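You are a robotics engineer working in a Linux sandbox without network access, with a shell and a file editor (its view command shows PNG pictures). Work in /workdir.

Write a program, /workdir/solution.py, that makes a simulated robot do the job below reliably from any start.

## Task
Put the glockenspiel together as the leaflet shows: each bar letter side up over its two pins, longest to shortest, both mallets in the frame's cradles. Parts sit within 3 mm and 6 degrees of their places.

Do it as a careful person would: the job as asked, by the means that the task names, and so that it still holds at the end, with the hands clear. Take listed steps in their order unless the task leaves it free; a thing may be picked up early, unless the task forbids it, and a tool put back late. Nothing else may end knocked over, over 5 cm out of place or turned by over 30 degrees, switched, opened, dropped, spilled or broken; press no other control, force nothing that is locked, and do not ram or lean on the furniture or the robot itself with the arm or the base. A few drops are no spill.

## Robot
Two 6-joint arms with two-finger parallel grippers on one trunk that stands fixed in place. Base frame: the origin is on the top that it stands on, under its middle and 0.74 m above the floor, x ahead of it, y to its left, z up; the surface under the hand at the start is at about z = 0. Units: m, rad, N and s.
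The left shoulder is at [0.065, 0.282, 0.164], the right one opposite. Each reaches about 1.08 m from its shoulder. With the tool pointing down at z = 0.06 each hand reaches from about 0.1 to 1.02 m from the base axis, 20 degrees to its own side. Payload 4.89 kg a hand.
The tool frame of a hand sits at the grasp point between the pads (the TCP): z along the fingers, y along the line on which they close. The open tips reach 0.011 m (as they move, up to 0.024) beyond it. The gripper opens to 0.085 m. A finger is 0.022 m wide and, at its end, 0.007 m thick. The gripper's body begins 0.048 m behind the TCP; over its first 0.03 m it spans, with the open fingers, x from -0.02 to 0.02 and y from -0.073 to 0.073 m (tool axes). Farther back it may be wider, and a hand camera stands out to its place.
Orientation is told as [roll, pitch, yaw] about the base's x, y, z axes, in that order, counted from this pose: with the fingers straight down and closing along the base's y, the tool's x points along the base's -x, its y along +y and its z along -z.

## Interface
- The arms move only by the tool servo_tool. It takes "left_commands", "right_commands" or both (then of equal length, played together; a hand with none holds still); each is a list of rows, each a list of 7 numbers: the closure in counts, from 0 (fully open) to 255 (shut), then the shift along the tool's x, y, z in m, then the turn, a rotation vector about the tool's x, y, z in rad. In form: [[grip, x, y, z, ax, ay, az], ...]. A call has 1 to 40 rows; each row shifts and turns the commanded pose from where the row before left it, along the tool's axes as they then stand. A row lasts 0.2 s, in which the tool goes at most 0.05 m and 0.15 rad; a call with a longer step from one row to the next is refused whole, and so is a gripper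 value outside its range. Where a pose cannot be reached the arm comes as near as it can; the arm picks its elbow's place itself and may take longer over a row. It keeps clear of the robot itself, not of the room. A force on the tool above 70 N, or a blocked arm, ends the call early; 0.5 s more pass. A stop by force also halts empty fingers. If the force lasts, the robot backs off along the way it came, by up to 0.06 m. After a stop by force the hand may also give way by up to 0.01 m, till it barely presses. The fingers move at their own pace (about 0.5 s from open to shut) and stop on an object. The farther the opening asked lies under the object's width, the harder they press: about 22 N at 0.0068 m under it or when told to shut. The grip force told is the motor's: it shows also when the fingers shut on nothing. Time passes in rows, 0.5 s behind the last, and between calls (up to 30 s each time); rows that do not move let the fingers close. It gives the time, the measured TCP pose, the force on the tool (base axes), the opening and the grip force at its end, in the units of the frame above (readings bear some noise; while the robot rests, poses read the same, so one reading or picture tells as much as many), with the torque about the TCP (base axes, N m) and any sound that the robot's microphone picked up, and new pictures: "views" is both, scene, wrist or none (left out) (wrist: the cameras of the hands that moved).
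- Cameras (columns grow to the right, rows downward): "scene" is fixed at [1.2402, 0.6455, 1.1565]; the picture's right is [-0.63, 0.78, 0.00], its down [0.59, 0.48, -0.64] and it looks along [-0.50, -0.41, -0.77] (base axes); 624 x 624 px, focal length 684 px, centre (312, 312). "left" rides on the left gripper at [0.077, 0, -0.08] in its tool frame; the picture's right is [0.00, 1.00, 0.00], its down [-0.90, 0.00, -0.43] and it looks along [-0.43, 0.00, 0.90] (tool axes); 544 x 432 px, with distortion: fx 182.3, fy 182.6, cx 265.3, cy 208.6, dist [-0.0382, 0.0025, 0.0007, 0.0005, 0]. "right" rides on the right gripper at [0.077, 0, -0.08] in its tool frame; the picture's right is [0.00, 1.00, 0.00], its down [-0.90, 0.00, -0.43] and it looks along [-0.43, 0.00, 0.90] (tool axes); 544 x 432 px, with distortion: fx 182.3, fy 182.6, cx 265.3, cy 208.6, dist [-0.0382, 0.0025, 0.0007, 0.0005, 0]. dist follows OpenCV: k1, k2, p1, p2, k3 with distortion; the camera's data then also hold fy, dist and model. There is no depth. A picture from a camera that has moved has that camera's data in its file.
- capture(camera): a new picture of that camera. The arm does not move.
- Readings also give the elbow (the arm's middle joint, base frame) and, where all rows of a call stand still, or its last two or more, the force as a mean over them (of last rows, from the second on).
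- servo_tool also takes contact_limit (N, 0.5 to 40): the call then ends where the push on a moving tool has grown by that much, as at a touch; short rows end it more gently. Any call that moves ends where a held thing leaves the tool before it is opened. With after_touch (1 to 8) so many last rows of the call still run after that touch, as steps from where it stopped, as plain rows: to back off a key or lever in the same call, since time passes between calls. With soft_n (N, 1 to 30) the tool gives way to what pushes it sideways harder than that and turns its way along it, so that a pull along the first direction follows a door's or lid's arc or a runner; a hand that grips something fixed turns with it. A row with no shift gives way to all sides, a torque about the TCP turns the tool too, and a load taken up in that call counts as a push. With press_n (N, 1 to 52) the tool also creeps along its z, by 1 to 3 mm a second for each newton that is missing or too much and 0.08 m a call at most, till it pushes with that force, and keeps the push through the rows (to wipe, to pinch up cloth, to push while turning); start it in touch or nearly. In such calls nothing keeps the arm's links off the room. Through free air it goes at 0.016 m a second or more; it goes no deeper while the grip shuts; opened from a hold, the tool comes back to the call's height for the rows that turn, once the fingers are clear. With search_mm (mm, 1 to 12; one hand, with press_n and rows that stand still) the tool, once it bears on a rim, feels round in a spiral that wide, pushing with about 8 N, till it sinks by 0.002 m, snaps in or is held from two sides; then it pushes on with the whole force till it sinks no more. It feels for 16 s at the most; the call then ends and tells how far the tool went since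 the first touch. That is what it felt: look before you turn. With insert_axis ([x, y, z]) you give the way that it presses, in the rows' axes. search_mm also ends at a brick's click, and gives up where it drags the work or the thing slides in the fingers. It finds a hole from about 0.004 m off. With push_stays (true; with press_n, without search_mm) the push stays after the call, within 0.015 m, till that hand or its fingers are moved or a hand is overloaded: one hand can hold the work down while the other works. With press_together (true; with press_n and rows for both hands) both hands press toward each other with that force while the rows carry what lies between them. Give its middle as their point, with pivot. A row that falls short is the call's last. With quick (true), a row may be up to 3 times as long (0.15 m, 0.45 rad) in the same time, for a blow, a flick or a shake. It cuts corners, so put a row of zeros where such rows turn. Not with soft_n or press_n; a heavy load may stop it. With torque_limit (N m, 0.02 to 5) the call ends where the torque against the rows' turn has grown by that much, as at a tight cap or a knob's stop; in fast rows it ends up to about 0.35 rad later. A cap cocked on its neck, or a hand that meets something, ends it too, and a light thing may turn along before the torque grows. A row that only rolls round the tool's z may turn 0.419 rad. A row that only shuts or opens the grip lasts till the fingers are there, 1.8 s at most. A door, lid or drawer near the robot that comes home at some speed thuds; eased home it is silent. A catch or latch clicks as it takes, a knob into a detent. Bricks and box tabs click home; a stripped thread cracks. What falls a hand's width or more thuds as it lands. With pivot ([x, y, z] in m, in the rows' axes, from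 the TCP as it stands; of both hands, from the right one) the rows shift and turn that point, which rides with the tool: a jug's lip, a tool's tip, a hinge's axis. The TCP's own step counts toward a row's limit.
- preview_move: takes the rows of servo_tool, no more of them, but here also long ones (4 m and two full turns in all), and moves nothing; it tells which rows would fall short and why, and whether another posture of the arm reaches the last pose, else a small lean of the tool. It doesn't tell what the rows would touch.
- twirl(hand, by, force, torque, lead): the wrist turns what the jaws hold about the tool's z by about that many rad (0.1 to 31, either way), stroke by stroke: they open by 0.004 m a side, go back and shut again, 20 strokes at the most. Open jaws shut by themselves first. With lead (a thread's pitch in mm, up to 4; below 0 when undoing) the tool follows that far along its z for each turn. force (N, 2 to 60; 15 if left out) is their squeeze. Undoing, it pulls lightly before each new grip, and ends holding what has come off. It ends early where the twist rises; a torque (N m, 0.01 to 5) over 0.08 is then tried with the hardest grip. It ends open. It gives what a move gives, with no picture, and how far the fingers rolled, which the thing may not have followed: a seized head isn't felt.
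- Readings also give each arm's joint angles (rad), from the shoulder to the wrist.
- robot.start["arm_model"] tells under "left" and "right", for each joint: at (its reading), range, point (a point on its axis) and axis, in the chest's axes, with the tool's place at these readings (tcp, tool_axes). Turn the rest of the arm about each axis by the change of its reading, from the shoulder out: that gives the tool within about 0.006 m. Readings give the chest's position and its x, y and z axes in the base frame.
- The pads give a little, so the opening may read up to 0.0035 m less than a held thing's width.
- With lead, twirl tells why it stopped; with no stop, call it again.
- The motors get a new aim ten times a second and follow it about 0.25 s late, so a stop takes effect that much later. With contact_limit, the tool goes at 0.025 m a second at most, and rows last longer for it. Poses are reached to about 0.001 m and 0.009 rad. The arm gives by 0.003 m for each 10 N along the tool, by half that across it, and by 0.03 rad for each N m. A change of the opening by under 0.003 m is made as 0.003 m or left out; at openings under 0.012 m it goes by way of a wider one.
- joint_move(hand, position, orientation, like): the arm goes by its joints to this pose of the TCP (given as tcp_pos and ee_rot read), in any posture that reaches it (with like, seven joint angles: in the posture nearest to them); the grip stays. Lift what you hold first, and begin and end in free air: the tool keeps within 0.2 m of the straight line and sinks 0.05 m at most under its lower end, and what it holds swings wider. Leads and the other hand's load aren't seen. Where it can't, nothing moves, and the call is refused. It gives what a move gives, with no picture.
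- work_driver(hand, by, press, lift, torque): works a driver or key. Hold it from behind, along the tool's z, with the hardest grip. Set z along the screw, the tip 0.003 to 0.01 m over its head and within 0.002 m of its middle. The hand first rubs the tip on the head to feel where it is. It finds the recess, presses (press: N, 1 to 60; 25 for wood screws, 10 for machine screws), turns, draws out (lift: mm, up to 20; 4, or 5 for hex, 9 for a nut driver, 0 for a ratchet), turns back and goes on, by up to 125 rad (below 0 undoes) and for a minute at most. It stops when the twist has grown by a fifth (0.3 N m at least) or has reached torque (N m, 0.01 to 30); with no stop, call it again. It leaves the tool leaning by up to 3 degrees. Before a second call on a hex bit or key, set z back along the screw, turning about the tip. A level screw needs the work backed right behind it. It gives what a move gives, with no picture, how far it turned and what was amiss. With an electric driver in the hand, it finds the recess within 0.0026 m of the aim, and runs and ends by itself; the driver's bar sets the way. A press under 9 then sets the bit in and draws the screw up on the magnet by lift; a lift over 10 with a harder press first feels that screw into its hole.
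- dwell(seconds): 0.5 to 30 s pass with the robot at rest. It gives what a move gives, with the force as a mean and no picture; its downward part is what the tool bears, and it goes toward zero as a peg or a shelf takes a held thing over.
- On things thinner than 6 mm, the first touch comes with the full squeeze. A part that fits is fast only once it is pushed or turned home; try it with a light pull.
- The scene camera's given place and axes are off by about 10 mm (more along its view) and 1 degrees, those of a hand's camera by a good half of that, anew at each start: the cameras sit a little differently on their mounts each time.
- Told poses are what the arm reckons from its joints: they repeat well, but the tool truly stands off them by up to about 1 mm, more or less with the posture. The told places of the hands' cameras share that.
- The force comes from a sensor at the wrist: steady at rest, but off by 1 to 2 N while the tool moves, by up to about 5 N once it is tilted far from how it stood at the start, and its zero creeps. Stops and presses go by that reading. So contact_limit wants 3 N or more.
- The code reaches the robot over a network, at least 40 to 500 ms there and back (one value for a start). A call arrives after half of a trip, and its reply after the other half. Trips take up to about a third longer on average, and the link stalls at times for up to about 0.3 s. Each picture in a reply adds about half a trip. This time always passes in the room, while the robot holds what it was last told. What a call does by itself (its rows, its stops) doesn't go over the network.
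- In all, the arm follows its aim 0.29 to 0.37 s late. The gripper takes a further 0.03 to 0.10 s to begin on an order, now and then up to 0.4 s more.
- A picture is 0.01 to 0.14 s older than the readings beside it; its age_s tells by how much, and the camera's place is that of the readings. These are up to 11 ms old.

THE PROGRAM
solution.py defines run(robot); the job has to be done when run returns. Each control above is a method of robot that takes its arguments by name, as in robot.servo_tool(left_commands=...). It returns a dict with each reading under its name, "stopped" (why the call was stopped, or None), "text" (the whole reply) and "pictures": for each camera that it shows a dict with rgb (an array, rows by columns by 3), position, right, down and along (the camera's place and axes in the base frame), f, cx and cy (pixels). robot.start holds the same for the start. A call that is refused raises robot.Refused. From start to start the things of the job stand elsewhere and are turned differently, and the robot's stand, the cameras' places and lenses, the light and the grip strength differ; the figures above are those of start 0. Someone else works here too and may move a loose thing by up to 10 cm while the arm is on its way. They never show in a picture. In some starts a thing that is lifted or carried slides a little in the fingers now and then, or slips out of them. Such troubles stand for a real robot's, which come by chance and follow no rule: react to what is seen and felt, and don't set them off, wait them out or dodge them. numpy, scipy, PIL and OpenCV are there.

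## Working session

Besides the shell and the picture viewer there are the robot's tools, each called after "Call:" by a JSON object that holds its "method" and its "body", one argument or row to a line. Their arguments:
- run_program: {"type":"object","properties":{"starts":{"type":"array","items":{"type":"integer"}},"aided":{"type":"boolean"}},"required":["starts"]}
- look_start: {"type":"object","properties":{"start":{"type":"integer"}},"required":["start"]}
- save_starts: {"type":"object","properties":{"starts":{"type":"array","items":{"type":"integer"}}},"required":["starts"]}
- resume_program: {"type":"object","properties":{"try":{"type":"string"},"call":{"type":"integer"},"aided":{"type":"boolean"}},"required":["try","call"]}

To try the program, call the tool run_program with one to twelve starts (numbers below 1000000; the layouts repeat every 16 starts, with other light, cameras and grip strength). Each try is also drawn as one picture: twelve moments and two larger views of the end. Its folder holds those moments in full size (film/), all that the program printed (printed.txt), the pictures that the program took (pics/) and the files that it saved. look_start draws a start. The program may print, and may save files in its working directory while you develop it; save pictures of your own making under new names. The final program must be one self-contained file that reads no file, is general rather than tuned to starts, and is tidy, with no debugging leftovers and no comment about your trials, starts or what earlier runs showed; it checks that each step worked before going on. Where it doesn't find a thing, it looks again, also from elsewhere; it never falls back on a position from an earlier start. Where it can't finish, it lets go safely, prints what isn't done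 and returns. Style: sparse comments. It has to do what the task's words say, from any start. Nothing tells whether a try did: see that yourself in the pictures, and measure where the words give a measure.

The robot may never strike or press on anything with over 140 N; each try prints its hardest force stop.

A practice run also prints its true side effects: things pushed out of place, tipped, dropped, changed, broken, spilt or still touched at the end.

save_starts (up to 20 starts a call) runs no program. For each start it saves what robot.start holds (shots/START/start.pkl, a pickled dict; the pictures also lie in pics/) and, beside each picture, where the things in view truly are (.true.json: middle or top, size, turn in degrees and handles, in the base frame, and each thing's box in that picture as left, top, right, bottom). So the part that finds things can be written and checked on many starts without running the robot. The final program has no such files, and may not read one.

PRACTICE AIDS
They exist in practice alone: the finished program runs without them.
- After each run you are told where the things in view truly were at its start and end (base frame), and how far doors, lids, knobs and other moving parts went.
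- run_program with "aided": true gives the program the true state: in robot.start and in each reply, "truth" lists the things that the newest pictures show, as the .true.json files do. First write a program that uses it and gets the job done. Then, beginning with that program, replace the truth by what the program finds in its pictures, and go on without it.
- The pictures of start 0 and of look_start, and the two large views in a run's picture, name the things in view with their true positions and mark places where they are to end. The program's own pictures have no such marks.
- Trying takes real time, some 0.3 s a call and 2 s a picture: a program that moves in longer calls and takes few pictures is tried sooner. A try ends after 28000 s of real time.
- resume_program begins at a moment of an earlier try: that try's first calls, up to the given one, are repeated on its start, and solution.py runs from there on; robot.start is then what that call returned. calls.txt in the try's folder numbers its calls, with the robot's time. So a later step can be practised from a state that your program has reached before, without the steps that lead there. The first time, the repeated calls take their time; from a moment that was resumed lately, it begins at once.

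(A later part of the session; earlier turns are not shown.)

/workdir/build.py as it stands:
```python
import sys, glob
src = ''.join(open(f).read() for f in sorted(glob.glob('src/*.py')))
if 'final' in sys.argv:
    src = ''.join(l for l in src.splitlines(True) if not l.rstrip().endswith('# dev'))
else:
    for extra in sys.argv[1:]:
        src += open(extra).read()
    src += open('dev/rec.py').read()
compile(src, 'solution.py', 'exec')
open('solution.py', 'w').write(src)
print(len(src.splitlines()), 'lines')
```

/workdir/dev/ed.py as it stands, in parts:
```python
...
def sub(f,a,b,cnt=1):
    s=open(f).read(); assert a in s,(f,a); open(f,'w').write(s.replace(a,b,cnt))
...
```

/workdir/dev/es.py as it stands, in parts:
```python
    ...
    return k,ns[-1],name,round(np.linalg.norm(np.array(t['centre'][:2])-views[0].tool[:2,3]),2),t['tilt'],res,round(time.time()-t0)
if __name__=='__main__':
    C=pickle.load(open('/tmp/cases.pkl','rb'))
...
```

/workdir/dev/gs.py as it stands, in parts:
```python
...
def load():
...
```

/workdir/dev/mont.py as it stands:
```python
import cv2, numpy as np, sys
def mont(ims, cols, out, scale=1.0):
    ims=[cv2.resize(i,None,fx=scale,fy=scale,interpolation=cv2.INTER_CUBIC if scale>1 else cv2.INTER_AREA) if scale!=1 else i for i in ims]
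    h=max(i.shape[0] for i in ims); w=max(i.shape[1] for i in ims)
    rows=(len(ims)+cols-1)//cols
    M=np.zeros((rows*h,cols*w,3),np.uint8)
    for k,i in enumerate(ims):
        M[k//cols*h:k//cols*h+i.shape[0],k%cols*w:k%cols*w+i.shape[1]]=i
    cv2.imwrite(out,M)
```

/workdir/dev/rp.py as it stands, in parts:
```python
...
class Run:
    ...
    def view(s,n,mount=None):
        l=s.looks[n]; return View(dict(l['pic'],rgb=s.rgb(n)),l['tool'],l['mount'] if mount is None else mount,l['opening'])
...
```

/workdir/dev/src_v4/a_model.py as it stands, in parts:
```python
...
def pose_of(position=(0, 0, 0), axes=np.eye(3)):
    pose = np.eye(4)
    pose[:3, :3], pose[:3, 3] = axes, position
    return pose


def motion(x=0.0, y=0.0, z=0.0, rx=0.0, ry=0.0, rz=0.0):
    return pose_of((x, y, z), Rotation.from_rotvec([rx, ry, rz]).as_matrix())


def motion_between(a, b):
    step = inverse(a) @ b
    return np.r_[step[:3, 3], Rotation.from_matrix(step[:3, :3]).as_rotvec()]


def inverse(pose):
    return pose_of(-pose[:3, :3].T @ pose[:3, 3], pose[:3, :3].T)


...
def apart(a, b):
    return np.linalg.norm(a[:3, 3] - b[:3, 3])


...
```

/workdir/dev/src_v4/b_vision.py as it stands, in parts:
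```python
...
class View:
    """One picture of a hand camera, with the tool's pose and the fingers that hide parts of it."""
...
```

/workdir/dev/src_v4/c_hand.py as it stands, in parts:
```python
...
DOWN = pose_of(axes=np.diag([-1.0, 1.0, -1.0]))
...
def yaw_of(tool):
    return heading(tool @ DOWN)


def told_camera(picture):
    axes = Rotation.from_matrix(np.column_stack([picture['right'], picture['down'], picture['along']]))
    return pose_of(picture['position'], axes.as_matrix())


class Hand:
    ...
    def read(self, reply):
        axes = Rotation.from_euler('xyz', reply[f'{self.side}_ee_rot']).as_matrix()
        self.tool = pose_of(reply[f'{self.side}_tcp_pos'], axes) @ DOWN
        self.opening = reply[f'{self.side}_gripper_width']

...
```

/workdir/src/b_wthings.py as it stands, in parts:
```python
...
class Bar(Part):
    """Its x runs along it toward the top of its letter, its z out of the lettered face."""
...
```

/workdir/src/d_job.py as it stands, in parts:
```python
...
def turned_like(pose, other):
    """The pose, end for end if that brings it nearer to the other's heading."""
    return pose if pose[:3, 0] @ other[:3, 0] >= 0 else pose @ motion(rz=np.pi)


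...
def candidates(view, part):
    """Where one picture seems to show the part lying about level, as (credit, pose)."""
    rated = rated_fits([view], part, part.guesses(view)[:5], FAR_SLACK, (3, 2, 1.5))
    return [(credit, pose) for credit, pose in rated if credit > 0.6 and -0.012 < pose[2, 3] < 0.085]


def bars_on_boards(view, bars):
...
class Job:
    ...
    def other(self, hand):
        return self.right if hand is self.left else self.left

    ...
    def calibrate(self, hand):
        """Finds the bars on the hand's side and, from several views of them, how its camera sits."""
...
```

View /tmp/m81.png

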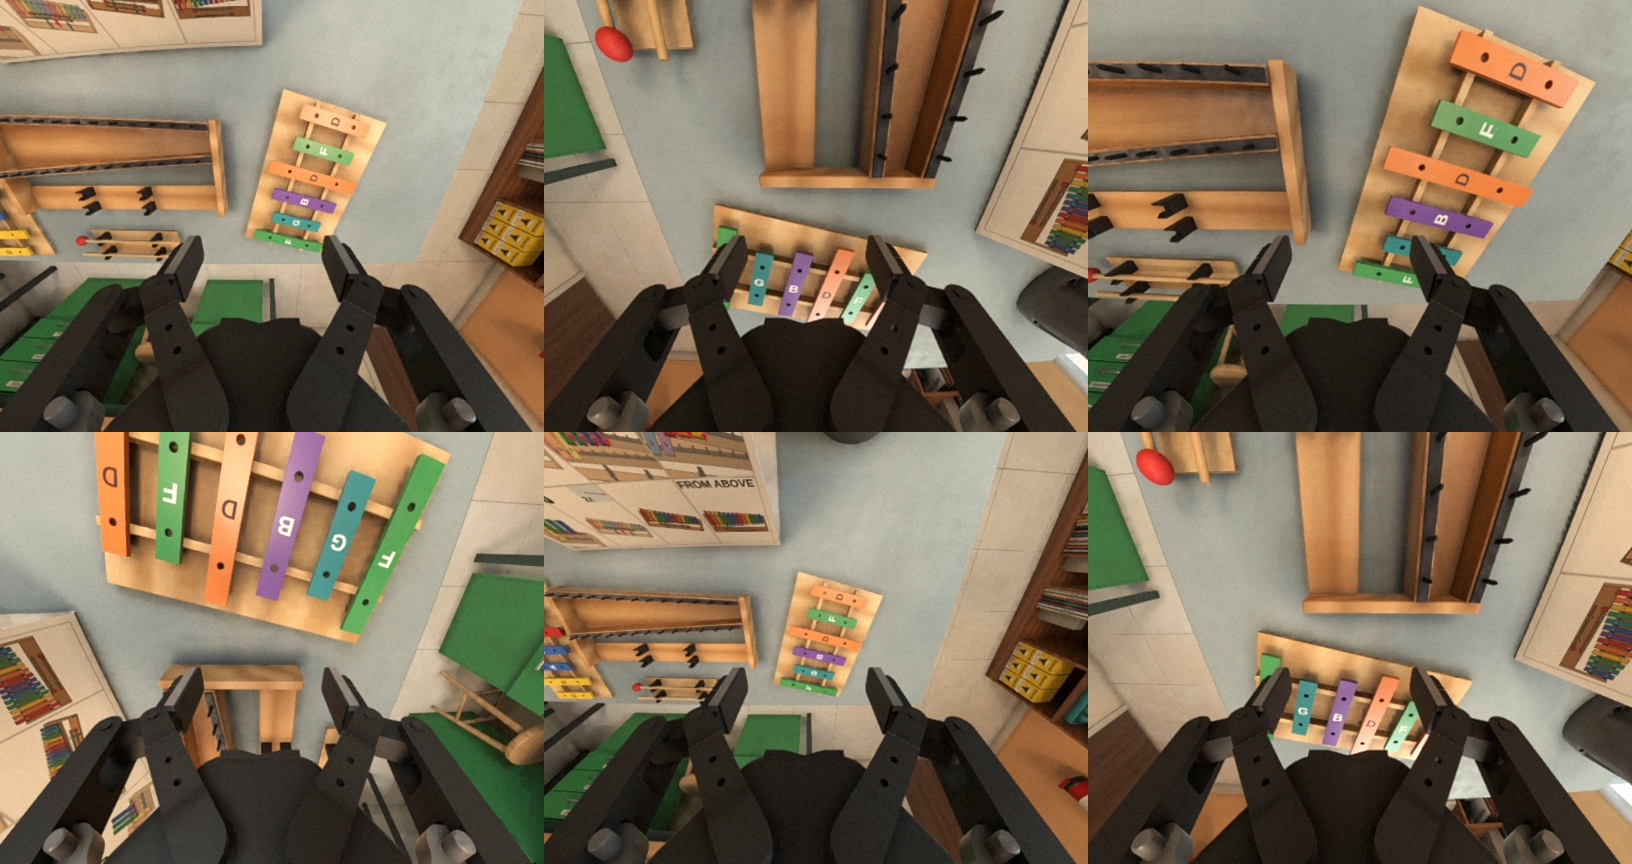

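```bash
cd /workdir && cat > dev/cal1.py <<'E'
import sys; sys.path.insert(0,'dev')
exec(open('dev/rp.py').read())
def nominal():
    j=json.load(open('start0/pics/000_left.json'))
    return inverse(pose_of([0.511,0.3014,0.2791])@DOWN)@told_camera(j)
NOM=nominal()
def fview(f,mount=None,opening=0.0852):
    j=json.load(open(f.replace('.png','.json'))); j['rgb']=cv2.imread(f)[...,::-1].copy()
    return View(j,told_camera(j)@inverse(NOM),NOM if mount is None else mount,opening)
if __name__=='__main__':
    bars=[Bar(k) for k in range(13)]
    for f in sorted(glob.glob(sys.argv[1]+'/pics/*_%s.png'%sys.argv[2]))[1:]:
        v=fview(f); print(f,v.tool[:3,3].round(3),round(yaw_of(v.tool),2))
        found=bars_on_boards(v,bars)
        for b in bars:
            for c,p in candidates(v,b):
                if p[1,3]*(1 if sys.argv[2]=='left' else -1)>0.1: print('   ',b.name,round(c,2),p[:3,3].round(4),'*' if b in found and apart(found[b],p)<1e-6 else '')
E
python dev/cal1.py runs/028_start81 left
```

```text
runs/028_start81/pics/015_left.png [0.46  0.3   0.251] 0.0
    long orange bar 1.0 [0.4729 0.3846 0.0066] 
    long orange bar 0.66 [ 0.4533  0.4009 -0.0014] 
    long orange bar 0.65 [ 0.4489  0.3856 -0.001 ] 
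    long yellow bar 0.81 [0.539  0.3484 0.0362] *
    long yellow bar 0.69 [0.5567 0.3869 0.0375] 
    long green bar 1.0 [0.6117 0.3472 0.006 ] 
    long green bar 0.74 [0.586  0.347  0.0078] 
    long green bar 0.69 [0.5918 0.3607 0.0048] 
    long purple bar 0.99 [0.5191 0.3724 0.0068] 
    short orange bar 0.98 [0.3799 0.41   0.0062] 
    short orange bar 0.71 [0.4448 0.1478 0.0086] 
    short yellow bar 0.81 [ 0.4207  0.4018 -0.0006] 
    short yellow bar 0.71 [0.5718 0.3152 0.0064] 
    short yellow bar 0.65 [0.5322 0.3354 0.0721] 
    short green bar 1.0 [0.4265 0.3977 0.0055] 
    short green bar 0.87 [0.5505 0.3718 0.0407] 
    short green bar 0.73 [0.5464 0.3887 0.0236] 
    short green bar 0.61 [0.5541 0.3355 0.0659] 
    short teal bar 0.97 [0.565  0.3598 0.0067] 
    short teal bar 0.78 [ 0.5636  0.3615 -0.003 ] 
    short teal bar 0.7 [0.5608 0.3625 0.0044] 
runs/028_start81/pics/018_left.png [0.498 0.245 0.11 ] 1.57
    long orange bar 0.98 [0.4746 0.3885 0.0061] 
    long orange bar 0.7 [0.484  0.4097 0.0138] 
    long orange bar 0.63 [0.4677 0.3498 0.0143] 
    long green bar 0.65 [ 0.5474  0.3852 -0.004 ] 
    long teal bar 0.66 [0.5622 0.3458 0.0113] 
    long purple bar 0.99 [0.521  0.3769 0.0054] 
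    short orange bar 0.68 [0.4353 0.1621 0.0163] 
    short yellow bar 0.71 [0.4478 0.3395 0.047 ] 
    short green bar 0.89 [0.4277 0.4021 0.0052] 
    short teal bar 1.0 [0.5683 0.3661 0.0038] 
runs/028_start81/pics/020_left.png [0.5   0.276 0.11 ] 0.0
    long orange bar 1.0 [0.4737 0.3849 0.0079] *
    long yellow bar 0.63 [ 0.5061  0.3367 -0.0053] 
    long green bar 0.64 [0.5666 0.3185 0.0015] 
    long green bar 0.6 [ 0.5493  0.3741 -0.0005] 
    long purple bar 0.97 [0.5199 0.3724 0.0078] *
    short orange bar 1.0 [0.3808 0.4101 0.0077] *
    short green bar 1.0 [0.4274 0.398  0.0068] 
runs/028_start81/pics/023_left.png [0.501 0.274 0.11 ] -1.57
    long green bar 1.0 [0.6098 0.3491 0.0075] *
    long green bar 0.61 [0.601  0.3508 0.0109] 
    long purple bar 0.9 [0.5168 0.3736 0.0081] *
    short orange bar 0.69 [0.4318 0.1453 0.0159] 
    short green bar 0.9 [0.4239 0.3982 0.0078] *
    short teal bar 0.98 [0.5633 0.3614 0.0076] *
runs/028_start81/pics/025_left.png [0.5  0.05 0.25] 0.0
    long orange bar 1.0 [0.4715 0.3861 0.0055] 
    long orange bar 0.69 [0.4336 0.411  0.0268] 
    long yellow bar 0.72 [0.5414 0.2957 0.0391] 
    long yellow bar 0.65 [ 0.5899  0.3556 -0.0023] 
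    long green bar 1.0 [0.6093 0.3468 0.0071] 
    long green bar 0.75 [0.5999 0.3176 0.0325] 
    long green bar 0.62 [0.5648 0.3379 0.0425] 
    long green bar 0.62 [0.5781 0.3855 0.0081] 
    long teal bar 0.73 [0.5571 0.3404 0.0147] 
    long purple bar 1.0 [0.5177 0.3726 0.0064] 
    short orange bar 0.94 [0.3786 0.4098 0.0075] 
    short yellow bar 0.65 [ 0.6036  0.3454 -0.0033] 
    short green bar 1.0 [0.425  0.3969 0.0074] 
    short green bar 0.75 [0.599  0.3003 0.0397] 
    short green bar 0.74 [0.5664 0.2873 0.0401] 
    short green bar 0.7 [0.6126 0.3324 0.0085] 
    short teal bar 1.0 [0.5655 0.3636 0.0026] 
runs/028_start81/pics/028_left.png [0.479 0.349 0.2  ] 1.57
    long orange bar 0.99 [0.4753 0.3884 0.0057] 
    long orange bar 0.69 [ 0.4494  0.3893 -0.0004] 
    long yellow bar 0.66 [ 0.5961  0.3662 -0.0006] 
    long green bar 0.99 [0.6151 0.351  0.0057] 
    long green bar 0.65 [0.425  0.3903 0.0033] 
    long green bar 0.65 [0.6107 0.3528 0.0017] 
    long teal bar 0.7 [0.5634 0.35   0.0114] 
    long purple bar 1.0 [0.5221 0.3763 0.0049] 
    short orange bar 0.99 [0.3814 0.4135 0.0045] 
    short yellow bar 0.66 [0.5841 0.3565 0.0078] 
    short green bar 1.0 [0.4283 0.4017 0.0037] 
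    short teal bar 0.99 [0.5683 0.3635 0.0062] 
    short teal bar 0.72 [ 0.5786  0.363  -0.004 ] 
    short teal bar 0.61 [ 0.5646  0.3675 -0.0062] 
runs/028_start81/pics/031_left.png [0.552 0.148 0.2  ] -1.57
    long orange bar 0.67 [0.5095 0.3314 0.0258] 
    short orange bar 0.62 [0.3969 0.1712 0.0114] 
    short orange bar 0.62 [0.4311 0.1252 0.0191] 
    short green bar 0.62 [0.9032 0.1077 0.0465] 
runs/028_start81/pics/034_left.png [0.38 0.35 0.3 ] 0.0
    long orange bar 1.0 [0.4722 0.3849 0.0076] *
    long orange bar 0.66 [0.4439 0.1086 0.0261] 
    long yellow bar 0.78 [0.5699 0.3463 0.018 ] 
    long yellow bar 0.72 [0.5317 0.3251 0.0422] 
    long yellow bar 0.72 [0.5446 0.3911 0.0512] 
    long green bar 1.0 [0.6121 0.3477 0.0048] 
    long green bar 0.93 [0.5959 0.3494 0.0165] *
    long green bar 0.89 [ 0.5707  0.3905 -0.0044] 
    long green bar 0.86 [0.5863 0.3472 0.0071] 
    long purple bar 0.99 [0.5182 0.3723 0.0073] *
    short red bar 0.72 [0.4847 0.3678 0.0528] 
    short orange bar 0.99 [0.3802 0.4099 0.005 ] 
    short yellow bar 0.79 [0.5688 0.3158 0.0101] 
    short yellow bar 0.78 [ 0.4259  0.4022 -0.0103] 
    short yellow bar 0.77 [0.5188 0.3614 0.0303] 
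    short yellow bar 0.6 [0.4126 0.3841 0.0613] 
    short green bar 0.97 [0.4267 0.3977 0.0048] 
    short teal bar 1.0 [0.5667 0.3601 0.0036] 
    short teal bar 0.9 [ 0.5653  0.3633 -0.0031] 
runs/028_start81/pics/037_left.png [0.499 0.251 0.111] 1.57
    long orange bar 0.99 [0.4749 0.3885 0.0062] 
    long orange bar 0.69 [0.4968 0.3726 0.0105] 
    long orange bar 0.65 [0.4847 0.4105 0.0138] 
    long yellow bar 0.67 [0.5276 0.3853 0.0255] 
    long green bar 0.67 [ 0.5487  0.3878 -0.0065] 
    long teal bar 0.61 [0.5638 0.3487 0.0098] 
    long purple bar 1.0 [0.5216 0.3771 0.0053] 
    short green bar 0.94 [0.4279 0.403  0.0045] 
    short teal bar 1.0 [0.5685 0.3653 0.0048] 
runs/028_start81/pics/039_left.png [0.5   0.282 0.111] 0.01
    long orange bar 1.0 [0.4737 0.3849 0.008 ] *
    long green bar 0.63 [ 0.5515  0.3755 -0.0037] 
    long purple bar 0.99 [0.5201 0.3727 0.0072] *
    short orange bar 0.99 [0.381  0.4101 0.0076] *
    short green bar 1.0 [0.4275 0.3981 0.0067] 
runs/028_start81/pics/042_left.png [0.501 0.28  0.11 ] -1.57
    long orange bar 0.89 [0.4703 0.3856 0.0083] *
    long green bar 1.0 [0.6095 0.3491 0.0075] *
    long green bar 0.63 [0.5946 0.349  0.0209] 
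    long purple bar 1.0 [0.5166 0.3736 0.0078] *
    short green bar 0.9 [0.4238 0.3981 0.0077] *
    short green bar 0.63 [0.5784 0.3513 0.0596] 
    short teal bar 0.97 [0.5631 0.3613 0.0073] *
```

```bash
cd /workdir && cat > dev/mnt.py <<'E'
import sys; sys.path.insert(0,'dev')
__name__='x'
exec(open('dev/cal1.py').read())
seen={}
for d in sorted(glob.glob('runs/0*_start*')):
    if not os.path.exists(d+'/log.pkl'): continue
    s=int(d.split('start')[1])
    try: rec=pickle.load(open(d+'/log.pkl','rb'))
    except Exception as e: continue
    if 'looks' not in rec: continue
    for side in ('left','right'):
        L=[l for l in rec['looks'] if l.get('side')==side]
        if len(L)>5 and 'mount' in L[0]: seen[s,side]=motion_between(L[0]['mount'],L[-1]['mount'])
A=np.array(list(seen.values())); A=A[np.abs(A).sum(1)>1e-6]; print(len(A)); print('std',(A.std(0)*1000).round(1)); print('mean',(A.mean(0)*1000).round(1)); print('max',(np.abs(A).max(0)*1000).round(1))
print(np.sort(A[:,2]*1000).round(1))
E
python dev/mnt.py; grep -n "def bars_on_boards" -A10 src/d_job.py; grep -n "def calibrate" -A28 src/d_job.py
```

```text
113
std [3.9 3.8 6.2 5.8 6.7 7.2]
mean [-0.2  0.6 -0.5 -2.   1.2 -0.4]
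max [11.3 11.  17.4 19.2 16.5 20.7]
[-17.4 -14.4 -12.2 -11.5 -11.  -10.6 -10.   -9.9  -9.1  -8.7  -8.6  -8.6  -8.3  -8.2  -8.2  -8.   -7.6  -7.1  -6.9  -6.8  -6.7  -6.3  -5.7  -5.6  -5.3  -5.2  -4.9  -4.8  -4.7  -4.4  -4.4  -4.3  -4.
  -3.8  -3.8  -3.7  -3.6  -3.5  -3.4  -3.4  -3.4  -3.1  -2.8  -2.6  -2.3  -2.3  -2.2  -2.   -2.   -1.7  -1.6  -1.3  -1.2  -1.1  -1.   -0.8  -0.8  -0.5  -0.3  -0.1   0.2   0.3   0.5   0.7   0.7   1.
   1.1   1.1   1.2   1.3   1.6   1.6   1.7   2.3   2.6   2.6   2.8   2.8   3.2   3.2   3.3   3.7   3.8   3.9   4.    4.4   4.8   4.9   5.    5.    5.1   5.1   5.2   5.2   5.3   5.4   5.5   5.7   5.8
   6.1   6.2   6.3   6.4   7.    7.5   8.    8.9   9.5  11.3  13.2  13.7  14.1  14.6]
67:def bars_on_boards(view, bars):
68-    rated = [(credit, pose, bar) for bar in bars for credit, pose in candidates(view, bar)
69-             if abs(pose[2, 3] - BOARD_BAR_Z) < 0.016 and np.linalg.norm((pose[:3, 3] - view.eye)[:2]) < 0.3]
70-    found = {}
71-    for credit, pose, bar in sorted(rated, key=lambda entry: -entry[0]):
72-        if credit > 0.8 and bar not in found and all(apart(pose, other) > 0.025 for other in found.values()):
73-            found[bar] = turned_like(pose, motion(rz=-np.pi / 2))
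74-    return found
75-
76-
77-def board_under(poses):
152:    def calibrate(self, hand):
153-        """Finds the bars on the hand's side and, from several views of them, how its camera sits."""
154-        for x, y, z, yaw in LOOKOUTS:
155-            view = self.look_from(hand, pointing_down(x, y * hand.sign, z, yaw))
156-            found = {bar: pose for bar, pose in bars_on_boards(view, self.bars).items() if pose[1, 3] * hand.sign > 0.1}
157-            if len(found) < 3:
158-                continue
159-            views, sightings = [view], [(view, bar, pose) for bar, pose in found.items()]
160-            x, y, _ = np.median([pose[:3, 3] for pose in found.values()], 0)
161-            for ahead, inward, yaw in ((0, 0.12, hand.sign), (0.03, 0.09, 0), (0, 0.09, -hand.sign)):
162-                goal = pointing_down(min(x + ahead, 0.5), y - inward * hand.sign, CRUISE_Z, yaw * np.pi / 2)
163-                views.append(self.look_from(hand, goal))
164-                sightings += [(views[-1], bar, pose) for bar, pose in bars_on_boards(views[-1], found).items()
165-                              if apart(pose, found[bar]) < 0.035]
166-            mount, error = solve_mount(hand.mount, sightings)
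167-            if error < 0.3 and len(sightings) >= 10:
168-                hand.mount = mount
169-                for view in views:
170-                    view.remount(mount)
171-                    for bar, pose in bars_on_boards(view, self.bars).items():
172-                        on_board = pose[1, 3] * hand.sign > 0.1 and abs(pose[2, 3] - BOARD_BAR_Z) < 0.005
173-                        if on_board and (bar in found or bar.pose is None):
174-                            bar.pose = bar.lead = bar.source = levelled(pose)
175-                self.boards += board_under([found[bar] if bar.source is None else bar.source for bar in found])
176-                return
177-        raise Unfinished(f'the {hand.side} hand finds no bars to set its camera by')
178-
179-    def set_frame(self, pose):
180-        self.frame.pose = motion(*pose[:2, 3], rz=heading(pose))
```

```bash
cd /workdir && cp -r src dev/src_v5 && cat dev/ed.py | head -30 && python - <<'E'
import sys; sys.path.insert(0,'dev')
from ed import *
s=open('src/d_job.py').read()
old=s[s.index('def bars_on_boards'):s.index('def board_under')]
new='''def bars_on_boards(view, bars):
    """The bars that lie at one height; a camera that is not set yet can misjudge that height by a lot."""
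    rated = [(credit, pose, bar) for bar in bars for credit, pose in candidates(view, bar)
             if credit > 0.8 and np.linalg.norm((pose[:3, 3] - view.eye)[:2]) < 0.3]
    rated.sort(key=lambda entry: -entry[0])
    found = {}
    for _, pose, bar in rated:
        level = np.median([other[2, 3] for _, other, _ in rated[:3]])
        free = all(apart(pose, other) > 0.025 for other in found.values())
        if free and bar not in found and abs(pose[2, 3] - level) < 0.009:
            found[bar] = turned_like(pose, motion(rz=-np.pi / 2))
    return found


'''
open('src/d_job.py','w').write(s.replace(old,new))
E
cat > dev/cal2.py <<'E'
import sys; sys.path.insert(0,'dev')
__name__='x'
exec(open('dev/cal1.py').read())
def note(*a): pass
from multiprocessing import Pool
cv2.setNumThreads(1)
class FH:
    def __init__(s,side,mount): s.side=side; s.sign=1 if side=='left' else -1; s.mount=mount
def cal(d,side,mount):
    fs=sorted(glob.glob(d+'/pics/*_%s.png'%side),key=lambda f:int(os.path.basename(f).split('_')[0]))[1:5]
    j=Job.__new__(Job); j.bars=[Bar(k) for k in range(13)]; j.boards=[]; h=FH(side,mount); it=iter(fs)
    j.look_from=lambda hand,goal: fview(next(it),hand.mount)
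    try: j.calibrate(h)
    except (StopIteration,Unfinished): return None,0
    return h.mount,sum(b.pose is not None for b in j.bars)
def one(a):
    d,side,seed=a; r=np.random.default_rng(seed)
    m0,n0=cal(d,side,NOM)
    if m0 is None: return f'{d} {side} BASE FAILS'
    e=np.r_[r.normal(0,0.006,2),r.choice([-1,1])*r.uniform(0.02,0.028),r.normal(0,0.01,3)]
    m1,n1=cal(d,side,m0@motion(*e))
    return f'{d} {side} base {(motion_between(NOM,m0)*1000).round(1)} n={n0} err {(e*1000).round(0)} -> '+('FAIL' if m1 is None else f'{(motion_between(m0,m1)*1000).round(1)} n={n1}')
ds=[d for p in sys.argv[1:] for d in sorted(glob.glob(p))]
with Pool(2) as p:
    for r in p.imap(one,[(d,s,k*2+(s=='left')) for k,d in enumerate(ds) for s in ('right','left')]): print(r,flush=True)
E
OMP_NUM_THREADS=1 timeout 560 python dev/cal2.py 'runs/028*' 'runs/025*' 'runs/027*'
```

```text
T='src/b_wthings.py'; J='src/d_job.py'; H='src/c_hand.py'; V='src/b_vision.py'; M='src/a_model.py'
def sub(f,a,b,cnt=1):
    s=open(f).read(); assert a in s,(f,a); open(f,'w').write(s.replace(a,b,cnt))
def between(f,a,b,new):
    s=open(f).read(); i=s.index(a); j=s.index(b,i); open(f,'w').write(s[:i]+new+s[j:])Traceback (most recent call last):
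  File "/workdir/dev/cal2.py", line 25, in <module>
    for r in p.imap(one,[(d,s,k*2+(s=='left')) for k,d in enumerate(ds) for s in ('right','left')]): print(r,flush=True)
             ~~~~~~^^^^^^^^^^^^^^^^^^^^^^^^^^^^^^^^^^^^^^^^^^^^^^^^^^^^^^^^^^^^^^^^^^^^^^^^^^^^^^^^
    raise value
    put(task)
    ~~~^^^^^^
    self._send_bytes(_ForkingPickler.dumps(obj))
                     ~~~~~~~~~~~~~~~~~~~~~^^^^^
    cls(buf, protocol).dump(obj)
    ~~~~~~~~~~~~~~~~~~~~~~~^^^^^
_pickle.PicklingError: Can't pickle <function one at 0x7fa6a520ee80>: import of module 'x' failed
```

```bash
cd /workdir && sed -i "s/^def note(\*a): pass/def note(*a): pass\n__name__='__main__'/" dev/cal2.py && OMP_NUM_THREADS=1 timeout 570 python dev/cal2.py 'runs/028*' 'runs/025*' 'runs/027*'
```

```text
runs/028_start76 right base [ -6.2  -2.9 -12.4  -6.6   1.1  -6.4] n=7 err [  1.  -1. -20.  -5.   4.  13.] -> [ 0.1 -0.3 -0.1 -1.7 -0.  -2.9] n=7
runs/028_start76 left base [ 4.1  2.2 -5.1  0.7  1.9  2.1] n=6 err [  2.   5. -28.   9.   4.  -5.] -> [-0.   0.  -0.4  0.5 -0.8  2.3] n=6
runs/028_start77 right base [  0.6   3.3  -5.1  -1.2  11.7 -10.7] n=7 err [  1.  -3. -21.  18.  11.  -3.] -> [-0.2  0.2  0.1  1.2  1.3 -5.8] n=7
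runs/028_start77 left base [ 2.8  0.3 -6.3 -3.   2.8 -6.8] n=6 err [ 12. -15. -25.  -5.  -2. -20.] -> [ 0.5 -0.4 -0.2 -1.8 -0.6  4. ] n=6
runs/028_start78 right base [ 5.8  6.7 -5.1  8.7 -0.3  1.2] n=7 err [ -4.  -1.  21. -16.  -0.  -6.] -> [ 0.   0.   0.   0.1 -0.1  0.2] n=7
runs/028_start78 left base [  1.2   4.1  -1.7   7.2  -8.  -11.2] n=6 err [ -5.  -8. -22.  11.   1.  -6.] -> [-0.1  0.2 -0.   0.5  0.8 -1.3] n=6
runs/028_start79 right base [ 6.2  1.8 -5.2 -1.2  9.9  7.7] n=7 err [  6.  11.  23. -13.  -1.  10.] -> [-0.  -0.  -0.  -0.1 -0.1  0.1] n=7
runs/028_start79 left base [-1.3  0.5 -4.9 -1.2  3.2 17.1] n=6 err [  0.   2.  22.  -5. -10.   1.] -> [-0.1 -0.  -0.  -0.   0.1 -0.3] n=6
runs/028_start80 right base [  2.7   3.4   3.9 -12.   16.4   3. ] n=7 err [-10.  -8. -26. -23.  -2. -10.] -> [ 0.1 -0.3 -0.1 -1.7  0.  -2.5] n=7
runs/028_start80 left base [-0.3  3.5 -3.4  5.1 -2.6 10.2] n=6 err [ -5.   1. -26.  11.  -5.   4.] -> [-0.2 -0.2 -0.4 -1.7  1.  -2.7] n=6
runs/028_start81 right base [ 5.3 -2.6  2.5 -3.8 -2.1 -2.1] n=7 err [-7. -4. 21. -2.  1.  8.] -> [-0.  -0.   0.  -0.1  0.  -0.2] n=7
runs/028_start81 left base [  1.2   4.2 -14.9  -7.2   3.9  -4.8] n=6 err [ 0.  8. 20. -3. -5.  6.] -> [-0.1  0.  -0.   0.1  0.5 -2.2] n=6
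runs/025_start58 right base [-2.8 -1.6 -3.9  6.7  7.9 -8.8] n=7 err [ -0.   6. -21.  16. -12.  -6.] -> [-0.3 -0.3 -0.2 -1.5  2.5 -9.4] n=7
runs/025_start58 left base [-0.6  5.  -4.5 -1.4  9.4  2.7] n=6 err [ 11. -18. -22.  13.   4.  18.] -> [ 11.9 -23.  -11.1  -0.9  -0.8  -0.7] n=6
runs/025_start59 right base [  6.    5.   -5.3  -1.6 -11.2   8.8] n=7 err [  4.  -6. -27.  -4.  12.   0.] -> [ 0.3  0.7  0.4  3.  -3.5  8.1] n=7
runs/025_start59 left base [ 1.8  2.6  5.6 -8.1  0.8 -7.2] n=5 err [ -9.  -6. -21.   5.   8. -14.] -> [-0.  -0.  -0.1 -0.3  0.  -0.4] n=5
runs/025_start60 right base [  0.2   0.7  -9.9  -0.8  -5.6 -15.3] n=7 err [-4.  4. 23. 18. -4.  5.] -> [-0.   0.1 -0.   0.2  0.1  0.1] n=7
runs/025_start60 left base [  0.1  -3.2   0.1  -4.2   8.6 -16.1] n=6 err [  7.   2. -23. -19.   0.  -8.] -> [ 0.5  0.4  0.3  3.5 -3.2  5.9] n=6
runs/025_start61 right base [-0.4 -0.9  6.3 -4.6  3.   0.7] n=7 err [-3. -7. 21. 20.  9. -4.] -> [-0.1  0.1 -0.   0.2  0.4 -0.8] n=7
runs/025_start61 left base [ -5.2   4.3  -2.7 -10.    4.2   7.7] n=6 err [ -2.   6. -20.   7. -15.   6.] -> [-0.3  0.   0.1  0.7  1.  -0.4] n=6
runs/025_start62 right base [  2.2  -3.9  -5.7  -3.1 -11.6   6.9] n=7 err [-2.  7. 24.  4. -5. -9.] -> [ 0.  -0.  -0.   0.  -0.   0.3] n=7
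runs/025_start62 left base [  4.6  -6.2  -2.1 -10.   10.7 -11.2] n=6 err [  2.   9. -21.  -0.  -8.  -8.] -> [ 0.2 -0.  -0.  -0.5 -0.8 -0.6] n=6
runs/025_start63 right base [ 4.1 -3.4  5.2 -7.5  8.7  0. ] n=7 err [ -8.  -7.  25.  14. -16.   9.] -> [-0.1  0.   0.1  0.1  0.3  0.4] n=7
runs/025_start63 left base [-0.5 -2.9  6.5  7.6  1.2 -9.2] n=6 err [  3.   1. -21.   4. -21.   9.] -> [-0.1 -0.   0.  -0.2  0.6 -0.5] n=6
runs/025_start64 right base [ 3.2  2.  -1.7 -1.6 -4.2 -2.7] n=7 err [ 8.  2. 24. -3. -2.  6.] -> [-0.   0.2  0.1  1.   0.1  1.5] n=7
runs/025_start64 left base [ -6.6  -3.5  -3.  -14.9  -3.8  -3.7] n=6 err [  2.  -0. -23.   0.   9.  10.] -> [-0.2 -0.3 -0.3 -2.5  1.2 -4.8] n=6
runs/025_start65 right base [ 7.   0.2 -2.3  1.8 -4.5 -0.5] n=7 err [-12. -18. -26.  13.  -4.  -1.] -> [-10.8 -23.  -11.1   3.4  -0.4   5.8] n=7
runs/025_start65 left base [ -0.9   5.4   3.4  -1.   -8.  -11.5] n=6 err [ 8.  5. 23.  9. -2. -2.] -> [ 0.   0.1  0.   0.2 -0.   0.2] n=6
runs/027_start70 right base [ 0.9 -4.6  4.5 -3.9 -3.   1. ] n=7 err [-7.  1. 20.  3.  9. -0.] -> [ 0.1  0.1  0.   0.6 -0.2  0.7] n=7
runs/027_start70 left base [-0.8 -1.9  4.6  1.3  7.6 -7.2] n=6 err [ -2.   0. -22.   1.  -2.   3.] -> [-0.2 -0.1  0.1 -0.4  0.7 -0. ] n=6
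runs/027_start71 right base [ -4.5  -0.3  -8.  -12.9   2.  -13.5] n=7 err [  9.   4. -25.  -3.  24.  -9.] -> [-0.2 -0.4 -0.2 -2.7  1.  -1.9] n=7
```

```bash
cd /workdir && python - <<'E'
import sys; sys.path.insert(0,'dev')
from ed import *
sub(J,"if apart(pose, found[bar]) < 0.035]","if apart(pose, found[bar]) < 0.06]")
sub(J,"if error < 0.3 and len(sightings) >= 10:","if error < 0.3 and len(sightings) >= 10 and len({view for view, _, _ in sightings}) >= 3:")
E
OMP_NUM_THREADS=1 timeout 575 python dev/cal2.py 'runs/028*' 'runs/025*' | cut -c6-
```

```text
028_start76 right base [ -6.2  -2.9 -12.4  -6.6   1.1  -6.4] n=7 err [  1.  -1. -20.  -5.   4.  13.] -> [ 0.1 -0.3 -0.1 -1.7 -0.  -2.9] n=7
028_start76 left base [ 4.1  2.2 -5.1  0.7  1.9  2.1] n=6 err [  2.   5. -28.   9.   4.  -5.] -> [-0.   0.  -0.4  0.5 -0.8  2.3] n=6
028_start77 right base [  0.6   3.3  -5.1  -1.2  11.7 -10.7] n=7 err [  1.  -3. -21.  18.  11.  -3.] -> [-0.2  0.2  0.1  1.2  1.3 -5.8] n=7
028_start77 left base [ 2.8  0.3 -6.3 -3.   2.8 -6.8] n=6 err [ 12. -15. -25.  -5.  -2. -20.] -> [-0.   0.1  0.   0.4  0.3 -0.4] n=6
028_start78 right base [ 5.8  6.7 -5.1  8.7 -0.3  1.2] n=7 err [ -4.  -1.  21. -16.  -0.  -6.] -> [ 0.   0.   0.   0.1 -0.1  0.2] n=7
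028_start78 left base [  1.2   4.1  -1.7   7.2  -8.  -11.2] n=6 err [ -5.  -8. -22.  11.   1.  -6.] -> [-0.1  0.2 -0.   0.5  0.8 -1.3] n=6
028_start79 right base [ 6.2  1.8 -5.2 -1.2  9.9  7.7] n=7 err [  6.  11.  23. -13.  -1.  10.] -> [-0.  -0.  -0.  -0.1 -0.1  0.1] n=7
028_start79 left base [-1.3  0.5 -4.9 -1.2  3.2 17.1] n=6 err [  0.   2.  22.  -5. -10.   1.] -> [-0.1 -0.  -0.  -0.   0.1 -0.3] n=6
028_start80 right base [  2.7   3.4   3.9 -12.   16.4   3. ] n=7 err [-10.  -8. -26. -23.  -2. -10.] -> [ 0.1 -0.3 -0.1 -1.7  0.  -2.5] n=7
028_start80 left base [-0.3  3.5 -3.4  5.1 -2.6 10.2] n=6 err [ -5.   1. -26.  11.  -5.   4.] -> [-0.2 -0.2 -0.4 -1.7  1.  -2.7] n=6
028_start81 right base [ 5.3 -2.6  2.5 -3.8 -2.1 -2.1] n=7 err [-7. -4. 21. -2.  1.  8.] -> [-0.  -0.   0.  -0.1  0.  -0.2] n=7
028_start81 left base [  1.2   4.2 -14.9  -7.2   3.9  -4.8] n=6 err [ 0.  8. 20. -3. -5.  6.] -> [-0.1  0.  -0.   0.1  0.5 -2.2] n=6
025_start58 right base [-2.8 -1.6 -3.9  6.7  7.9 -8.8] n=7 err [ -0.   6. -21.  16. -12.  -6.] -> [-0.3 -0.3 -0.2 -1.5  2.5 -9.4] n=7
025_start58 left base [-0.6  5.  -4.5 -1.4  9.4  2.7] n=6 err [ 11. -18. -22.  13.   4.  18.] -> [ 0.  -0.1 -0.1 -0.5 -0.1 -0.3] n=6
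025_start59 right base [  6.    5.   -5.3  -1.6 -11.2   8.8] n=7 err [  4.  -6. -27.  -4.  12.   0.] -> [ 0.3  0.7  0.4  3.  -3.5  8.1] n=7
025_start59 left base [ 1.8  2.6  5.6 -8.1  0.8 -7.2] n=5 err [ -9.  -6. -21.   5.   8. -14.] -> [-0.  -0.  -0.1 -0.3  0.  -0.4] n=5
025_start60 right base [  0.2   0.7  -9.9  -0.8  -5.6 -15.3] n=7 err [-4.  4. 23. 18. -4.  5.] -> [-0.   0.1 -0.   0.2  0.1  0.1] n=7
025_start60 left base [  0.1  -3.2   0.1  -4.2   8.6 -16.1] n=6 err [  7.   2. -23. -19.   0.  -8.] -> [ 0.5  0.4  0.3  3.5 -3.2  5.9] n=6
025_start61 right base [-0.4 -0.9  6.3 -4.6  3.   0.7] n=7 err [-3. -7. 21. 20.  9. -4.] -> [-0.1  0.1 -0.   0.2  0.4 -0.8] n=7
025_start61 left base [ -5.2   4.3  -2.7 -10.    4.2   7.7] n=6 err [ -2.   6. -20.   7. -15.   6.] -> [-0.3  0.   0.1  0.7  1.  -0.4] n=6
025_start62 right base [  2.2  -3.9  -5.7  -3.1 -11.6   6.9] n=7 err [-2.  7. 24.  4. -5. -9.] -> [ 0.  -0.  -0.   0.  -0.   0.3] n=7
025_start62 left base [  4.6  -6.2  -2.1 -10.   10.7 -11.2] n=6 err [  2.   9. -21.  -0.  -8.  -8.] -> [ 0.2 -0.  -0.  -0.5 -0.8 -0.6] n=6
025_start63 right base [ 4.1 -3.4  5.2 -7.5  8.7  0. ] n=7 err [ -8.  -7.  25.  14. -16.   9.] -> [-0.1  0.   0.1  0.1  0.3  0.4] n=7
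025_start63 left base [-0.5 -2.9  6.5  7.6  1.2 -9.2] n=6 err [  3.   1. -21.   4. -21.   9.] -> [-0.1 -0.   0.  -0.2  0.6 -0.5] n=6
025_start64 right base [ 3.2  2.  -1.7 -1.6 -4.2 -2.7] n=7 err [ 8.  2. 24. -3. -2.  6.] -> [-0.   0.2  0.1  1.   0.1  1.5] n=7
025_start64 left base [ -6.6  -3.5  -3.  -14.9  -3.8  -3.7] n=6 err [  2.  -0. -23.   0.   9.  10.] -> [-0.2 -0.3 -0.3 -2.5  1.2 -4.8] n=6
025_start65 right base [ 7.   0.2 -2.3  1.8 -4.5 -0.5] n=7 err [-12. -18. -26.  13.  -4.  -1.] -> [ 0.   0.  -0.   0.   0.1 -0.4] n=7
025_start65 left base [ -0.9   5.4   3.4  -1.   -8.  -11.5] n=6 err [ 8.  5. 23.  9. -2. -2.] -> [ 0.   0.1  0.   0.2 -0.   0.2] n=6
```

```bash
cd /workdir && python build.py final && ls shots | sort -n | tr '\n' ' '; ls dev; ls shots/$(ls shots | head -1) shots/$(ls shots | head -1)/pics; head -c 900 shots/$(ls shots | head -1)/pics/000_left.true.json; df -h /workdir | tail -1
```

```text
1289 lines
0 1 2 3 4 5 6 7 8 9 10 11 12 13 14 15 _res.py
arm.py
arm2.py
base.py
cal0.pkl
cal1.py
cal2.py
data.py
drops.py
drs.py
e1.py
e2.py
ed.py
es.py
ev.py
g1.py
g2.py
g3.py
g4.py
g5.py
geo.py
gs.py
ho.py
hs.py
last.py
leaf.pkl
leaves.pkl
lf.py
lf2.py
lf3.py
lf4.py
lf5.py
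m1.py
m2.py
m3.py
m4.py
m5.py
m6.py
m7.py
mnt.py
mont.py
moves.py
ms.py
mv.py
push.py
push2.py
push3.py
push4.py
rec.py
res.py
rp.py
src_old
src_v2
src_v3
src_v4
src_v5
sumr.py
sv.py
t1.py
t2.py
t3.py
t4.py
t5.py
t6.py
t7.py
t8.py
tb.py
x1.py
x2.py
x_look.py
shots/0:
pics
start.pkl

shots/0/pics:
000_left.json
000_left.png
000_left.true.json
000_right.json
000_right.png
000_right.true.json
000_scene.json
000_scene.png
000_scene.true.json
{"time_s": 0.0, "things": [{"name": "glockenspiel frame", "centre": [0.464, 0.093, 0.031], "size": [0.424, 0.192, 0.061], "yaw": 90.0, "tilt": 0, "foot_top_z": [0.0, 0.061], "box": [-2, 73, 268, 196]}, {"name": "long red tone bar", "centre": [0.451, -0.264, 0.023], "size": [0.022, 0.173, 0.006], "yaw": -175.0, "tilt": 0, "foot_top_z": [0.02, 0.026], "box": [-22, 128, 12, 146]}, {"name": "long orange tone bar", "centre": [0.441, 0.467, 0.023], "size": [0.022, 0.164, 0.006], "yaw": 176.0, "tilt": 0, "foot_top_z": [0.02, 0.026], "box": [314, 114, 411, 137]}, {"name": "long yellow tone bar", "centre": [0.595, -0.251, 0.023], "size": [0.022, 0.154, 0.006], "yaw": -175.0, "tilt": 0, "foot_top_z": [0.02, 0.026], "box": [-17, 201, 49, 217]}, {"name": "long green tone bar", "centre": [0.584, 0.457, 0.023], "size": [0.022, 0.15, 0.006], "yaw": 176.0, "tilt": 0, "foot_top_z": [0.02, 0.026], "box": /dev/vda        252G  4.7G   77G   6% /
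```

Call:
{"method": "save_starts", "body": {
  "starts": [2000,2001,2002,2003,2004,2005,2006,2007,2008,2009,2010,2011,2012,2013,2014,2015,2016,2017,2018,2019]
}}

```text
shots/2000: start.pkl, pics/000_scene.true.json, pics/000_right.true.json, pics/000_left.true.json
shots/2001: start.pkl, pics/000_scene.true.json, pics/000_right.true.json, pics/000_left.true.json
shots/2002: start.pkl, pics/000_scene.true.json, pics/000_right.true.json, pics/000_left.true.json
shots/2003: start.pkl, pics/000_scene.true.json, pics/000_right.true.json, pics/000_left.true.json
shots/2004: start.pkl, pics/000_scene.true.json, pics/000_right.true.json, pics/000_left.true.json
shots/2005: start.pkl, pics/000_scene.true.json, pics/000_right.true.json, pics/000_left.true.json
shots/2006: start.pkl, pics/000_scene.true.json, pics/000_right.true.json, pics/000_left.true.json
shots/2007: start.pkl, pics/000_scene.true.json, pics/000_right.true.json, pics/000_left.true.json
shots/2008: start.pkl, pics/000_scene.true.json, pics/000_right.true.json, pics/000_left.true.json
shots/2009: start.pkl, pics/000_scene.true.json, pics/000_right.true.json, pics/000_left.true.json
shots/2010: start.pkl, pics/000_scene.true.json, pics/000_right.true.json, pics/000_left.true.json
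shots/2011: start.pkl, pics/000_scene.true.json, pics/000_right.true.json, pics/000_left.true.json
shots/2012: start.pkl, pics/000_scene.true.json, pics/000_right.true.json, pics/000_left.true.json
shots/2013: start.pkl, pics/000_scene.true.json, pics/000_right.true.json, pics/000_left.true.json
shots/2014: start.pkl, pics/000_scene.true.json, pics/000_right.true.json, pics/000_left.true.json
shots/2015: start.pkl, pics/000_scene.true.json, pics/000_right.true.json, pics/000_left.true.json
shots/2016: start.pkl, pics/000_scene.true.json, pics/000_right.true.json, pics/000_left.true.json
shots/2017: start.pkl, pics/000_scene.true.json, pics/000_right.true.json, pics/000_left.true.json
shots/2018: start.pkl, pics/000_scene.true.json, pics/000_right.true.json, pics/000_left.true.json
shots/2019: start.pkl, pics/000_scene.true.json, pics/000_right.true.json, pics/000_left.true.json
```

Call:
{"method": "save_starts", "body": {
  "starts": [2020,2021,2022,2023,2024,2025,2026,2027,2028,2029,2030,2031,2032,2033,2034,2035,2036,2037,2038,2039]
}}

```text
shots/2020: start.pkl, pics/000_scene.true.json, pics/000_right.true.json, pics/000_left.true.json
shots/2021: start.pkl, pics/000_scene.true.json, pics/000_right.true.json, pics/000_left.true.json
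shots/2022: start.pkl, pics/000_scene.true.json, pics/000_right.true.json, pics/000_left.true.json
shots/2023: start.pkl, pics/000_scene.true.json, pics/000_right.true.json, pics/000_left.true.json
shots/2024: start.pkl, pics/000_scene.true.json, pics/000_right.true.json, pics/000_left.true.json
shots/2025: start.pkl, pics/000_scene.true.json, pics/000_right.true.json, pics/000_left.true.json
shots/2026: start.pkl, pics/000_scene.true.json, pics/000_right.true.json, pics/000_left.true.json
shots/2027: start.pkl, pics/000_scene.true.json, pics/000_right.true.json, pics/000_left.true.json
shots/2028: start.pkl, pics/000_scene.true.json, pics/000_right.true.json, pics/000_left.true.json
shots/2029: start.pkl, pics/000_scene.true.json, pics/000_right.true.json, pics/000_left.true.json
shots/2030: start.pkl, pics/000_scene.true.json, pics/000_right.true.json, pics/000_left.true.json
shots/2031: start.pkl, pics/000_scene.true.json, pics/000_right.true.json, pics/000_left.true.json
shots/2032: start.pkl, pics/000_scene.true.json, pics/000_right.true.json, pics/000_left.true.json
shots/2033: start.pkl, pics/000_scene.true.json, pics/000_right.true.json, pics/000_left.true.json
shots/2034: start.pkl, pics/000_scene.true.json, pics/000_right.true.json, pics/000_left.true.json
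shots/2035: start.pkl, pics/000_scene.true.json, pics/000_right.true.json, pics/000_left.true.json
shots/2036: start.pkl, pics/000_scene.true.json, pics/000_right.true.json, pics/000_left.true.json
shots/2037: start.pkl, pics/000_scene.true.json, pics/000_right.true.json, pics/000_left.true.json
shots/2038: start.pkl, pics/000_scene.true.json, pics/000_right.true.json, pics/000_left.true.json
shots/2039: start.pkl, pics/000_scene.true.json, pics/000_right.true.json, pics/000_left.true.json
```

Call:
{"method": "save_starts", "body": {
  "starts": [2040,2041,2042,2043,2044,2045,2046,2047,2048,2049,2050,2051,2052,2053,2054,2055,2056,2057,2058,2059]
}}

```text
shots/2040: start.pkl, pics/000_scene.true.json, pics/000_right.true.json, pics/000_left.true.json
shots/2041: start.pkl, pics/000_scene.true.json, pics/000_right.true.json, pics/000_left.true.json
shots/2042: start.pkl, pics/000_scene.true.json, pics/000_right.true.json, pics/000_left.true.json
shots/2043: start.pkl, pics/000_scene.true.json, pics/000_right.true.json, pics/000_left.true.json
shots/2044: start.pkl, pics/000_scene.true.json, pics/000_right.true.json, pics/000_left.true.json
shots/2045: start.pkl, pics/000_scene.true.json, pics/000_right.true.json, pics/000_left.true.json
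shots/2046: start.pkl, pics/000_scene.true.json, pics/000_right.true.json, pics/000_left.true.json
shots/2047: start.pkl, pics/000_scene.true.json, pics/000_right.true.json, pics/000_left.true.json
shots/2048: start.pkl, pics/000_scene.true.json, pics/000_right.true.json, pics/000_left.true.json
shots/2049: start.pkl, pics/000_scene.true.json, pics/000_right.true.json, pics/000_left.true.json
shots/2050: start.pkl, pics/000_scene.true.json, pics/000_right.true.json, pics/000_left.true.json
shots/2051: start.pkl, pics/000_scene.true.json, pics/000_right.true.json, pics/000_left.true.json
shots/2052: start.pkl, pics/000_scene.true.json, pics/000_right.true.json, pics/000_left.true.json
shots/2053: start.pkl, pics/000_scene.true.json, pics/000_right.true.json, pics/000_left.true.json
shots/2054: start.pkl, pics/000_scene.true.json, pics/000_right.true.json, pics/000_left.true.json
shots/2055: start.pkl, pics/000_scene.true.json, pics/000_right.true.json, pics/000_left.true.json
shots/2056: start.pkl, pics/000_scene.true.json, pics/000_right.true.json, pics/000_left.true.json
shots/2057: start.pkl, pics/000_scene.true.json, pics/000_right.true.json, pics/000_left.true.json
shots/2058: start.pkl, pics/000_scene.true.json, pics/000_right.true.json, pics/000_left.true.json
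shots/2059: start.pkl, pics/000_scene.true.json, pics/000_right.true.json, pics/000_left.true.json
```

Call:
{"method": "save_starts", "body": {
  "starts": [2060,2061,2062,2063,2064,2065,2066,2067,2068,2069,2070,2071,2072,2073,2074,2075,2076,2077,2078,2079]
}}

```text
shots/2060: start.pkl, pics/000_scene.true.json, pics/000_right.true.json, pics/000_left.true.json
shots/2061: start.pkl, pics/000_scene.true.json, pics/000_right.true.json, pics/000_left.true.json
shots/2062: start.pkl, pics/000_scene.true.json, pics/000_right.true.json, pics/000_left.true.json
shots/2063: start.pkl, pics/000_scene.true.json, pics/000_right.true.json, pics/000_left.true.json
shots/2064: start.pkl, pics/000_scene.true.json, pics/000_right.true.json, pics/000_left.true.json
shots/2065: start.pkl, pics/000_scene.true.json, pics/000_right.true.json, pics/000_left.true.json
shots/2066: start.pkl, pics/000_scene.true.json, pics/000_right.true.json, pics/000_left.true.json
shots/2067: start.pkl, pics/000_scene.true.json, pics/000_right.true.json, pics/000_left.true.json
shots/2068: start.pkl, pics/000_scene.true.json, pics/000_right.true.json, pics/000_left.true.json
shots/2069: start.pkl, pics/000_scene.true.json, pics/000_right.true.json, pics/000_left.true.json
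shots/2070: start.pkl, pics/000_scene.true.json, pics/000_right.true.json, pics/000_left.true.json
shots/2071: start.pkl, pics/000_scene.true.json, pics/000_right.true.json, pics/000_left.true.json
shots/2072: start.pkl, pics/000_scene.true.json, pics/000_right.true.json, pics/000_left.true.json
shots/2073: start.pkl, pics/000_scene.true.json, pics/000_right.true.json, pics/000_left.true.json
shots/2074: start.pkl, pics/000_scene.true.json, pics/000_right.true.json, pics/000_left.true.json
shots/2075: start.pkl, pics/000_scene.true.json, pics/000_right.true.json, pics/000_left.true.json
shots/2076: start.pkl, pics/000_scene.true.json, pics/000_right.true.json, pics/000_left.true.json
shots/2077: start.pkl, pics/000_scene.true.json, pics/000_right.true.json, pics/000_left.true.json
shots/2078: start.pkl, pics/000_scene.true.json, pics/000_right.true.json, pics/000_left.true.json
shots/2079: start.pkl, pics/000_scene.true.json, pics/000_right.true.json, pics/000_left.true.json
```

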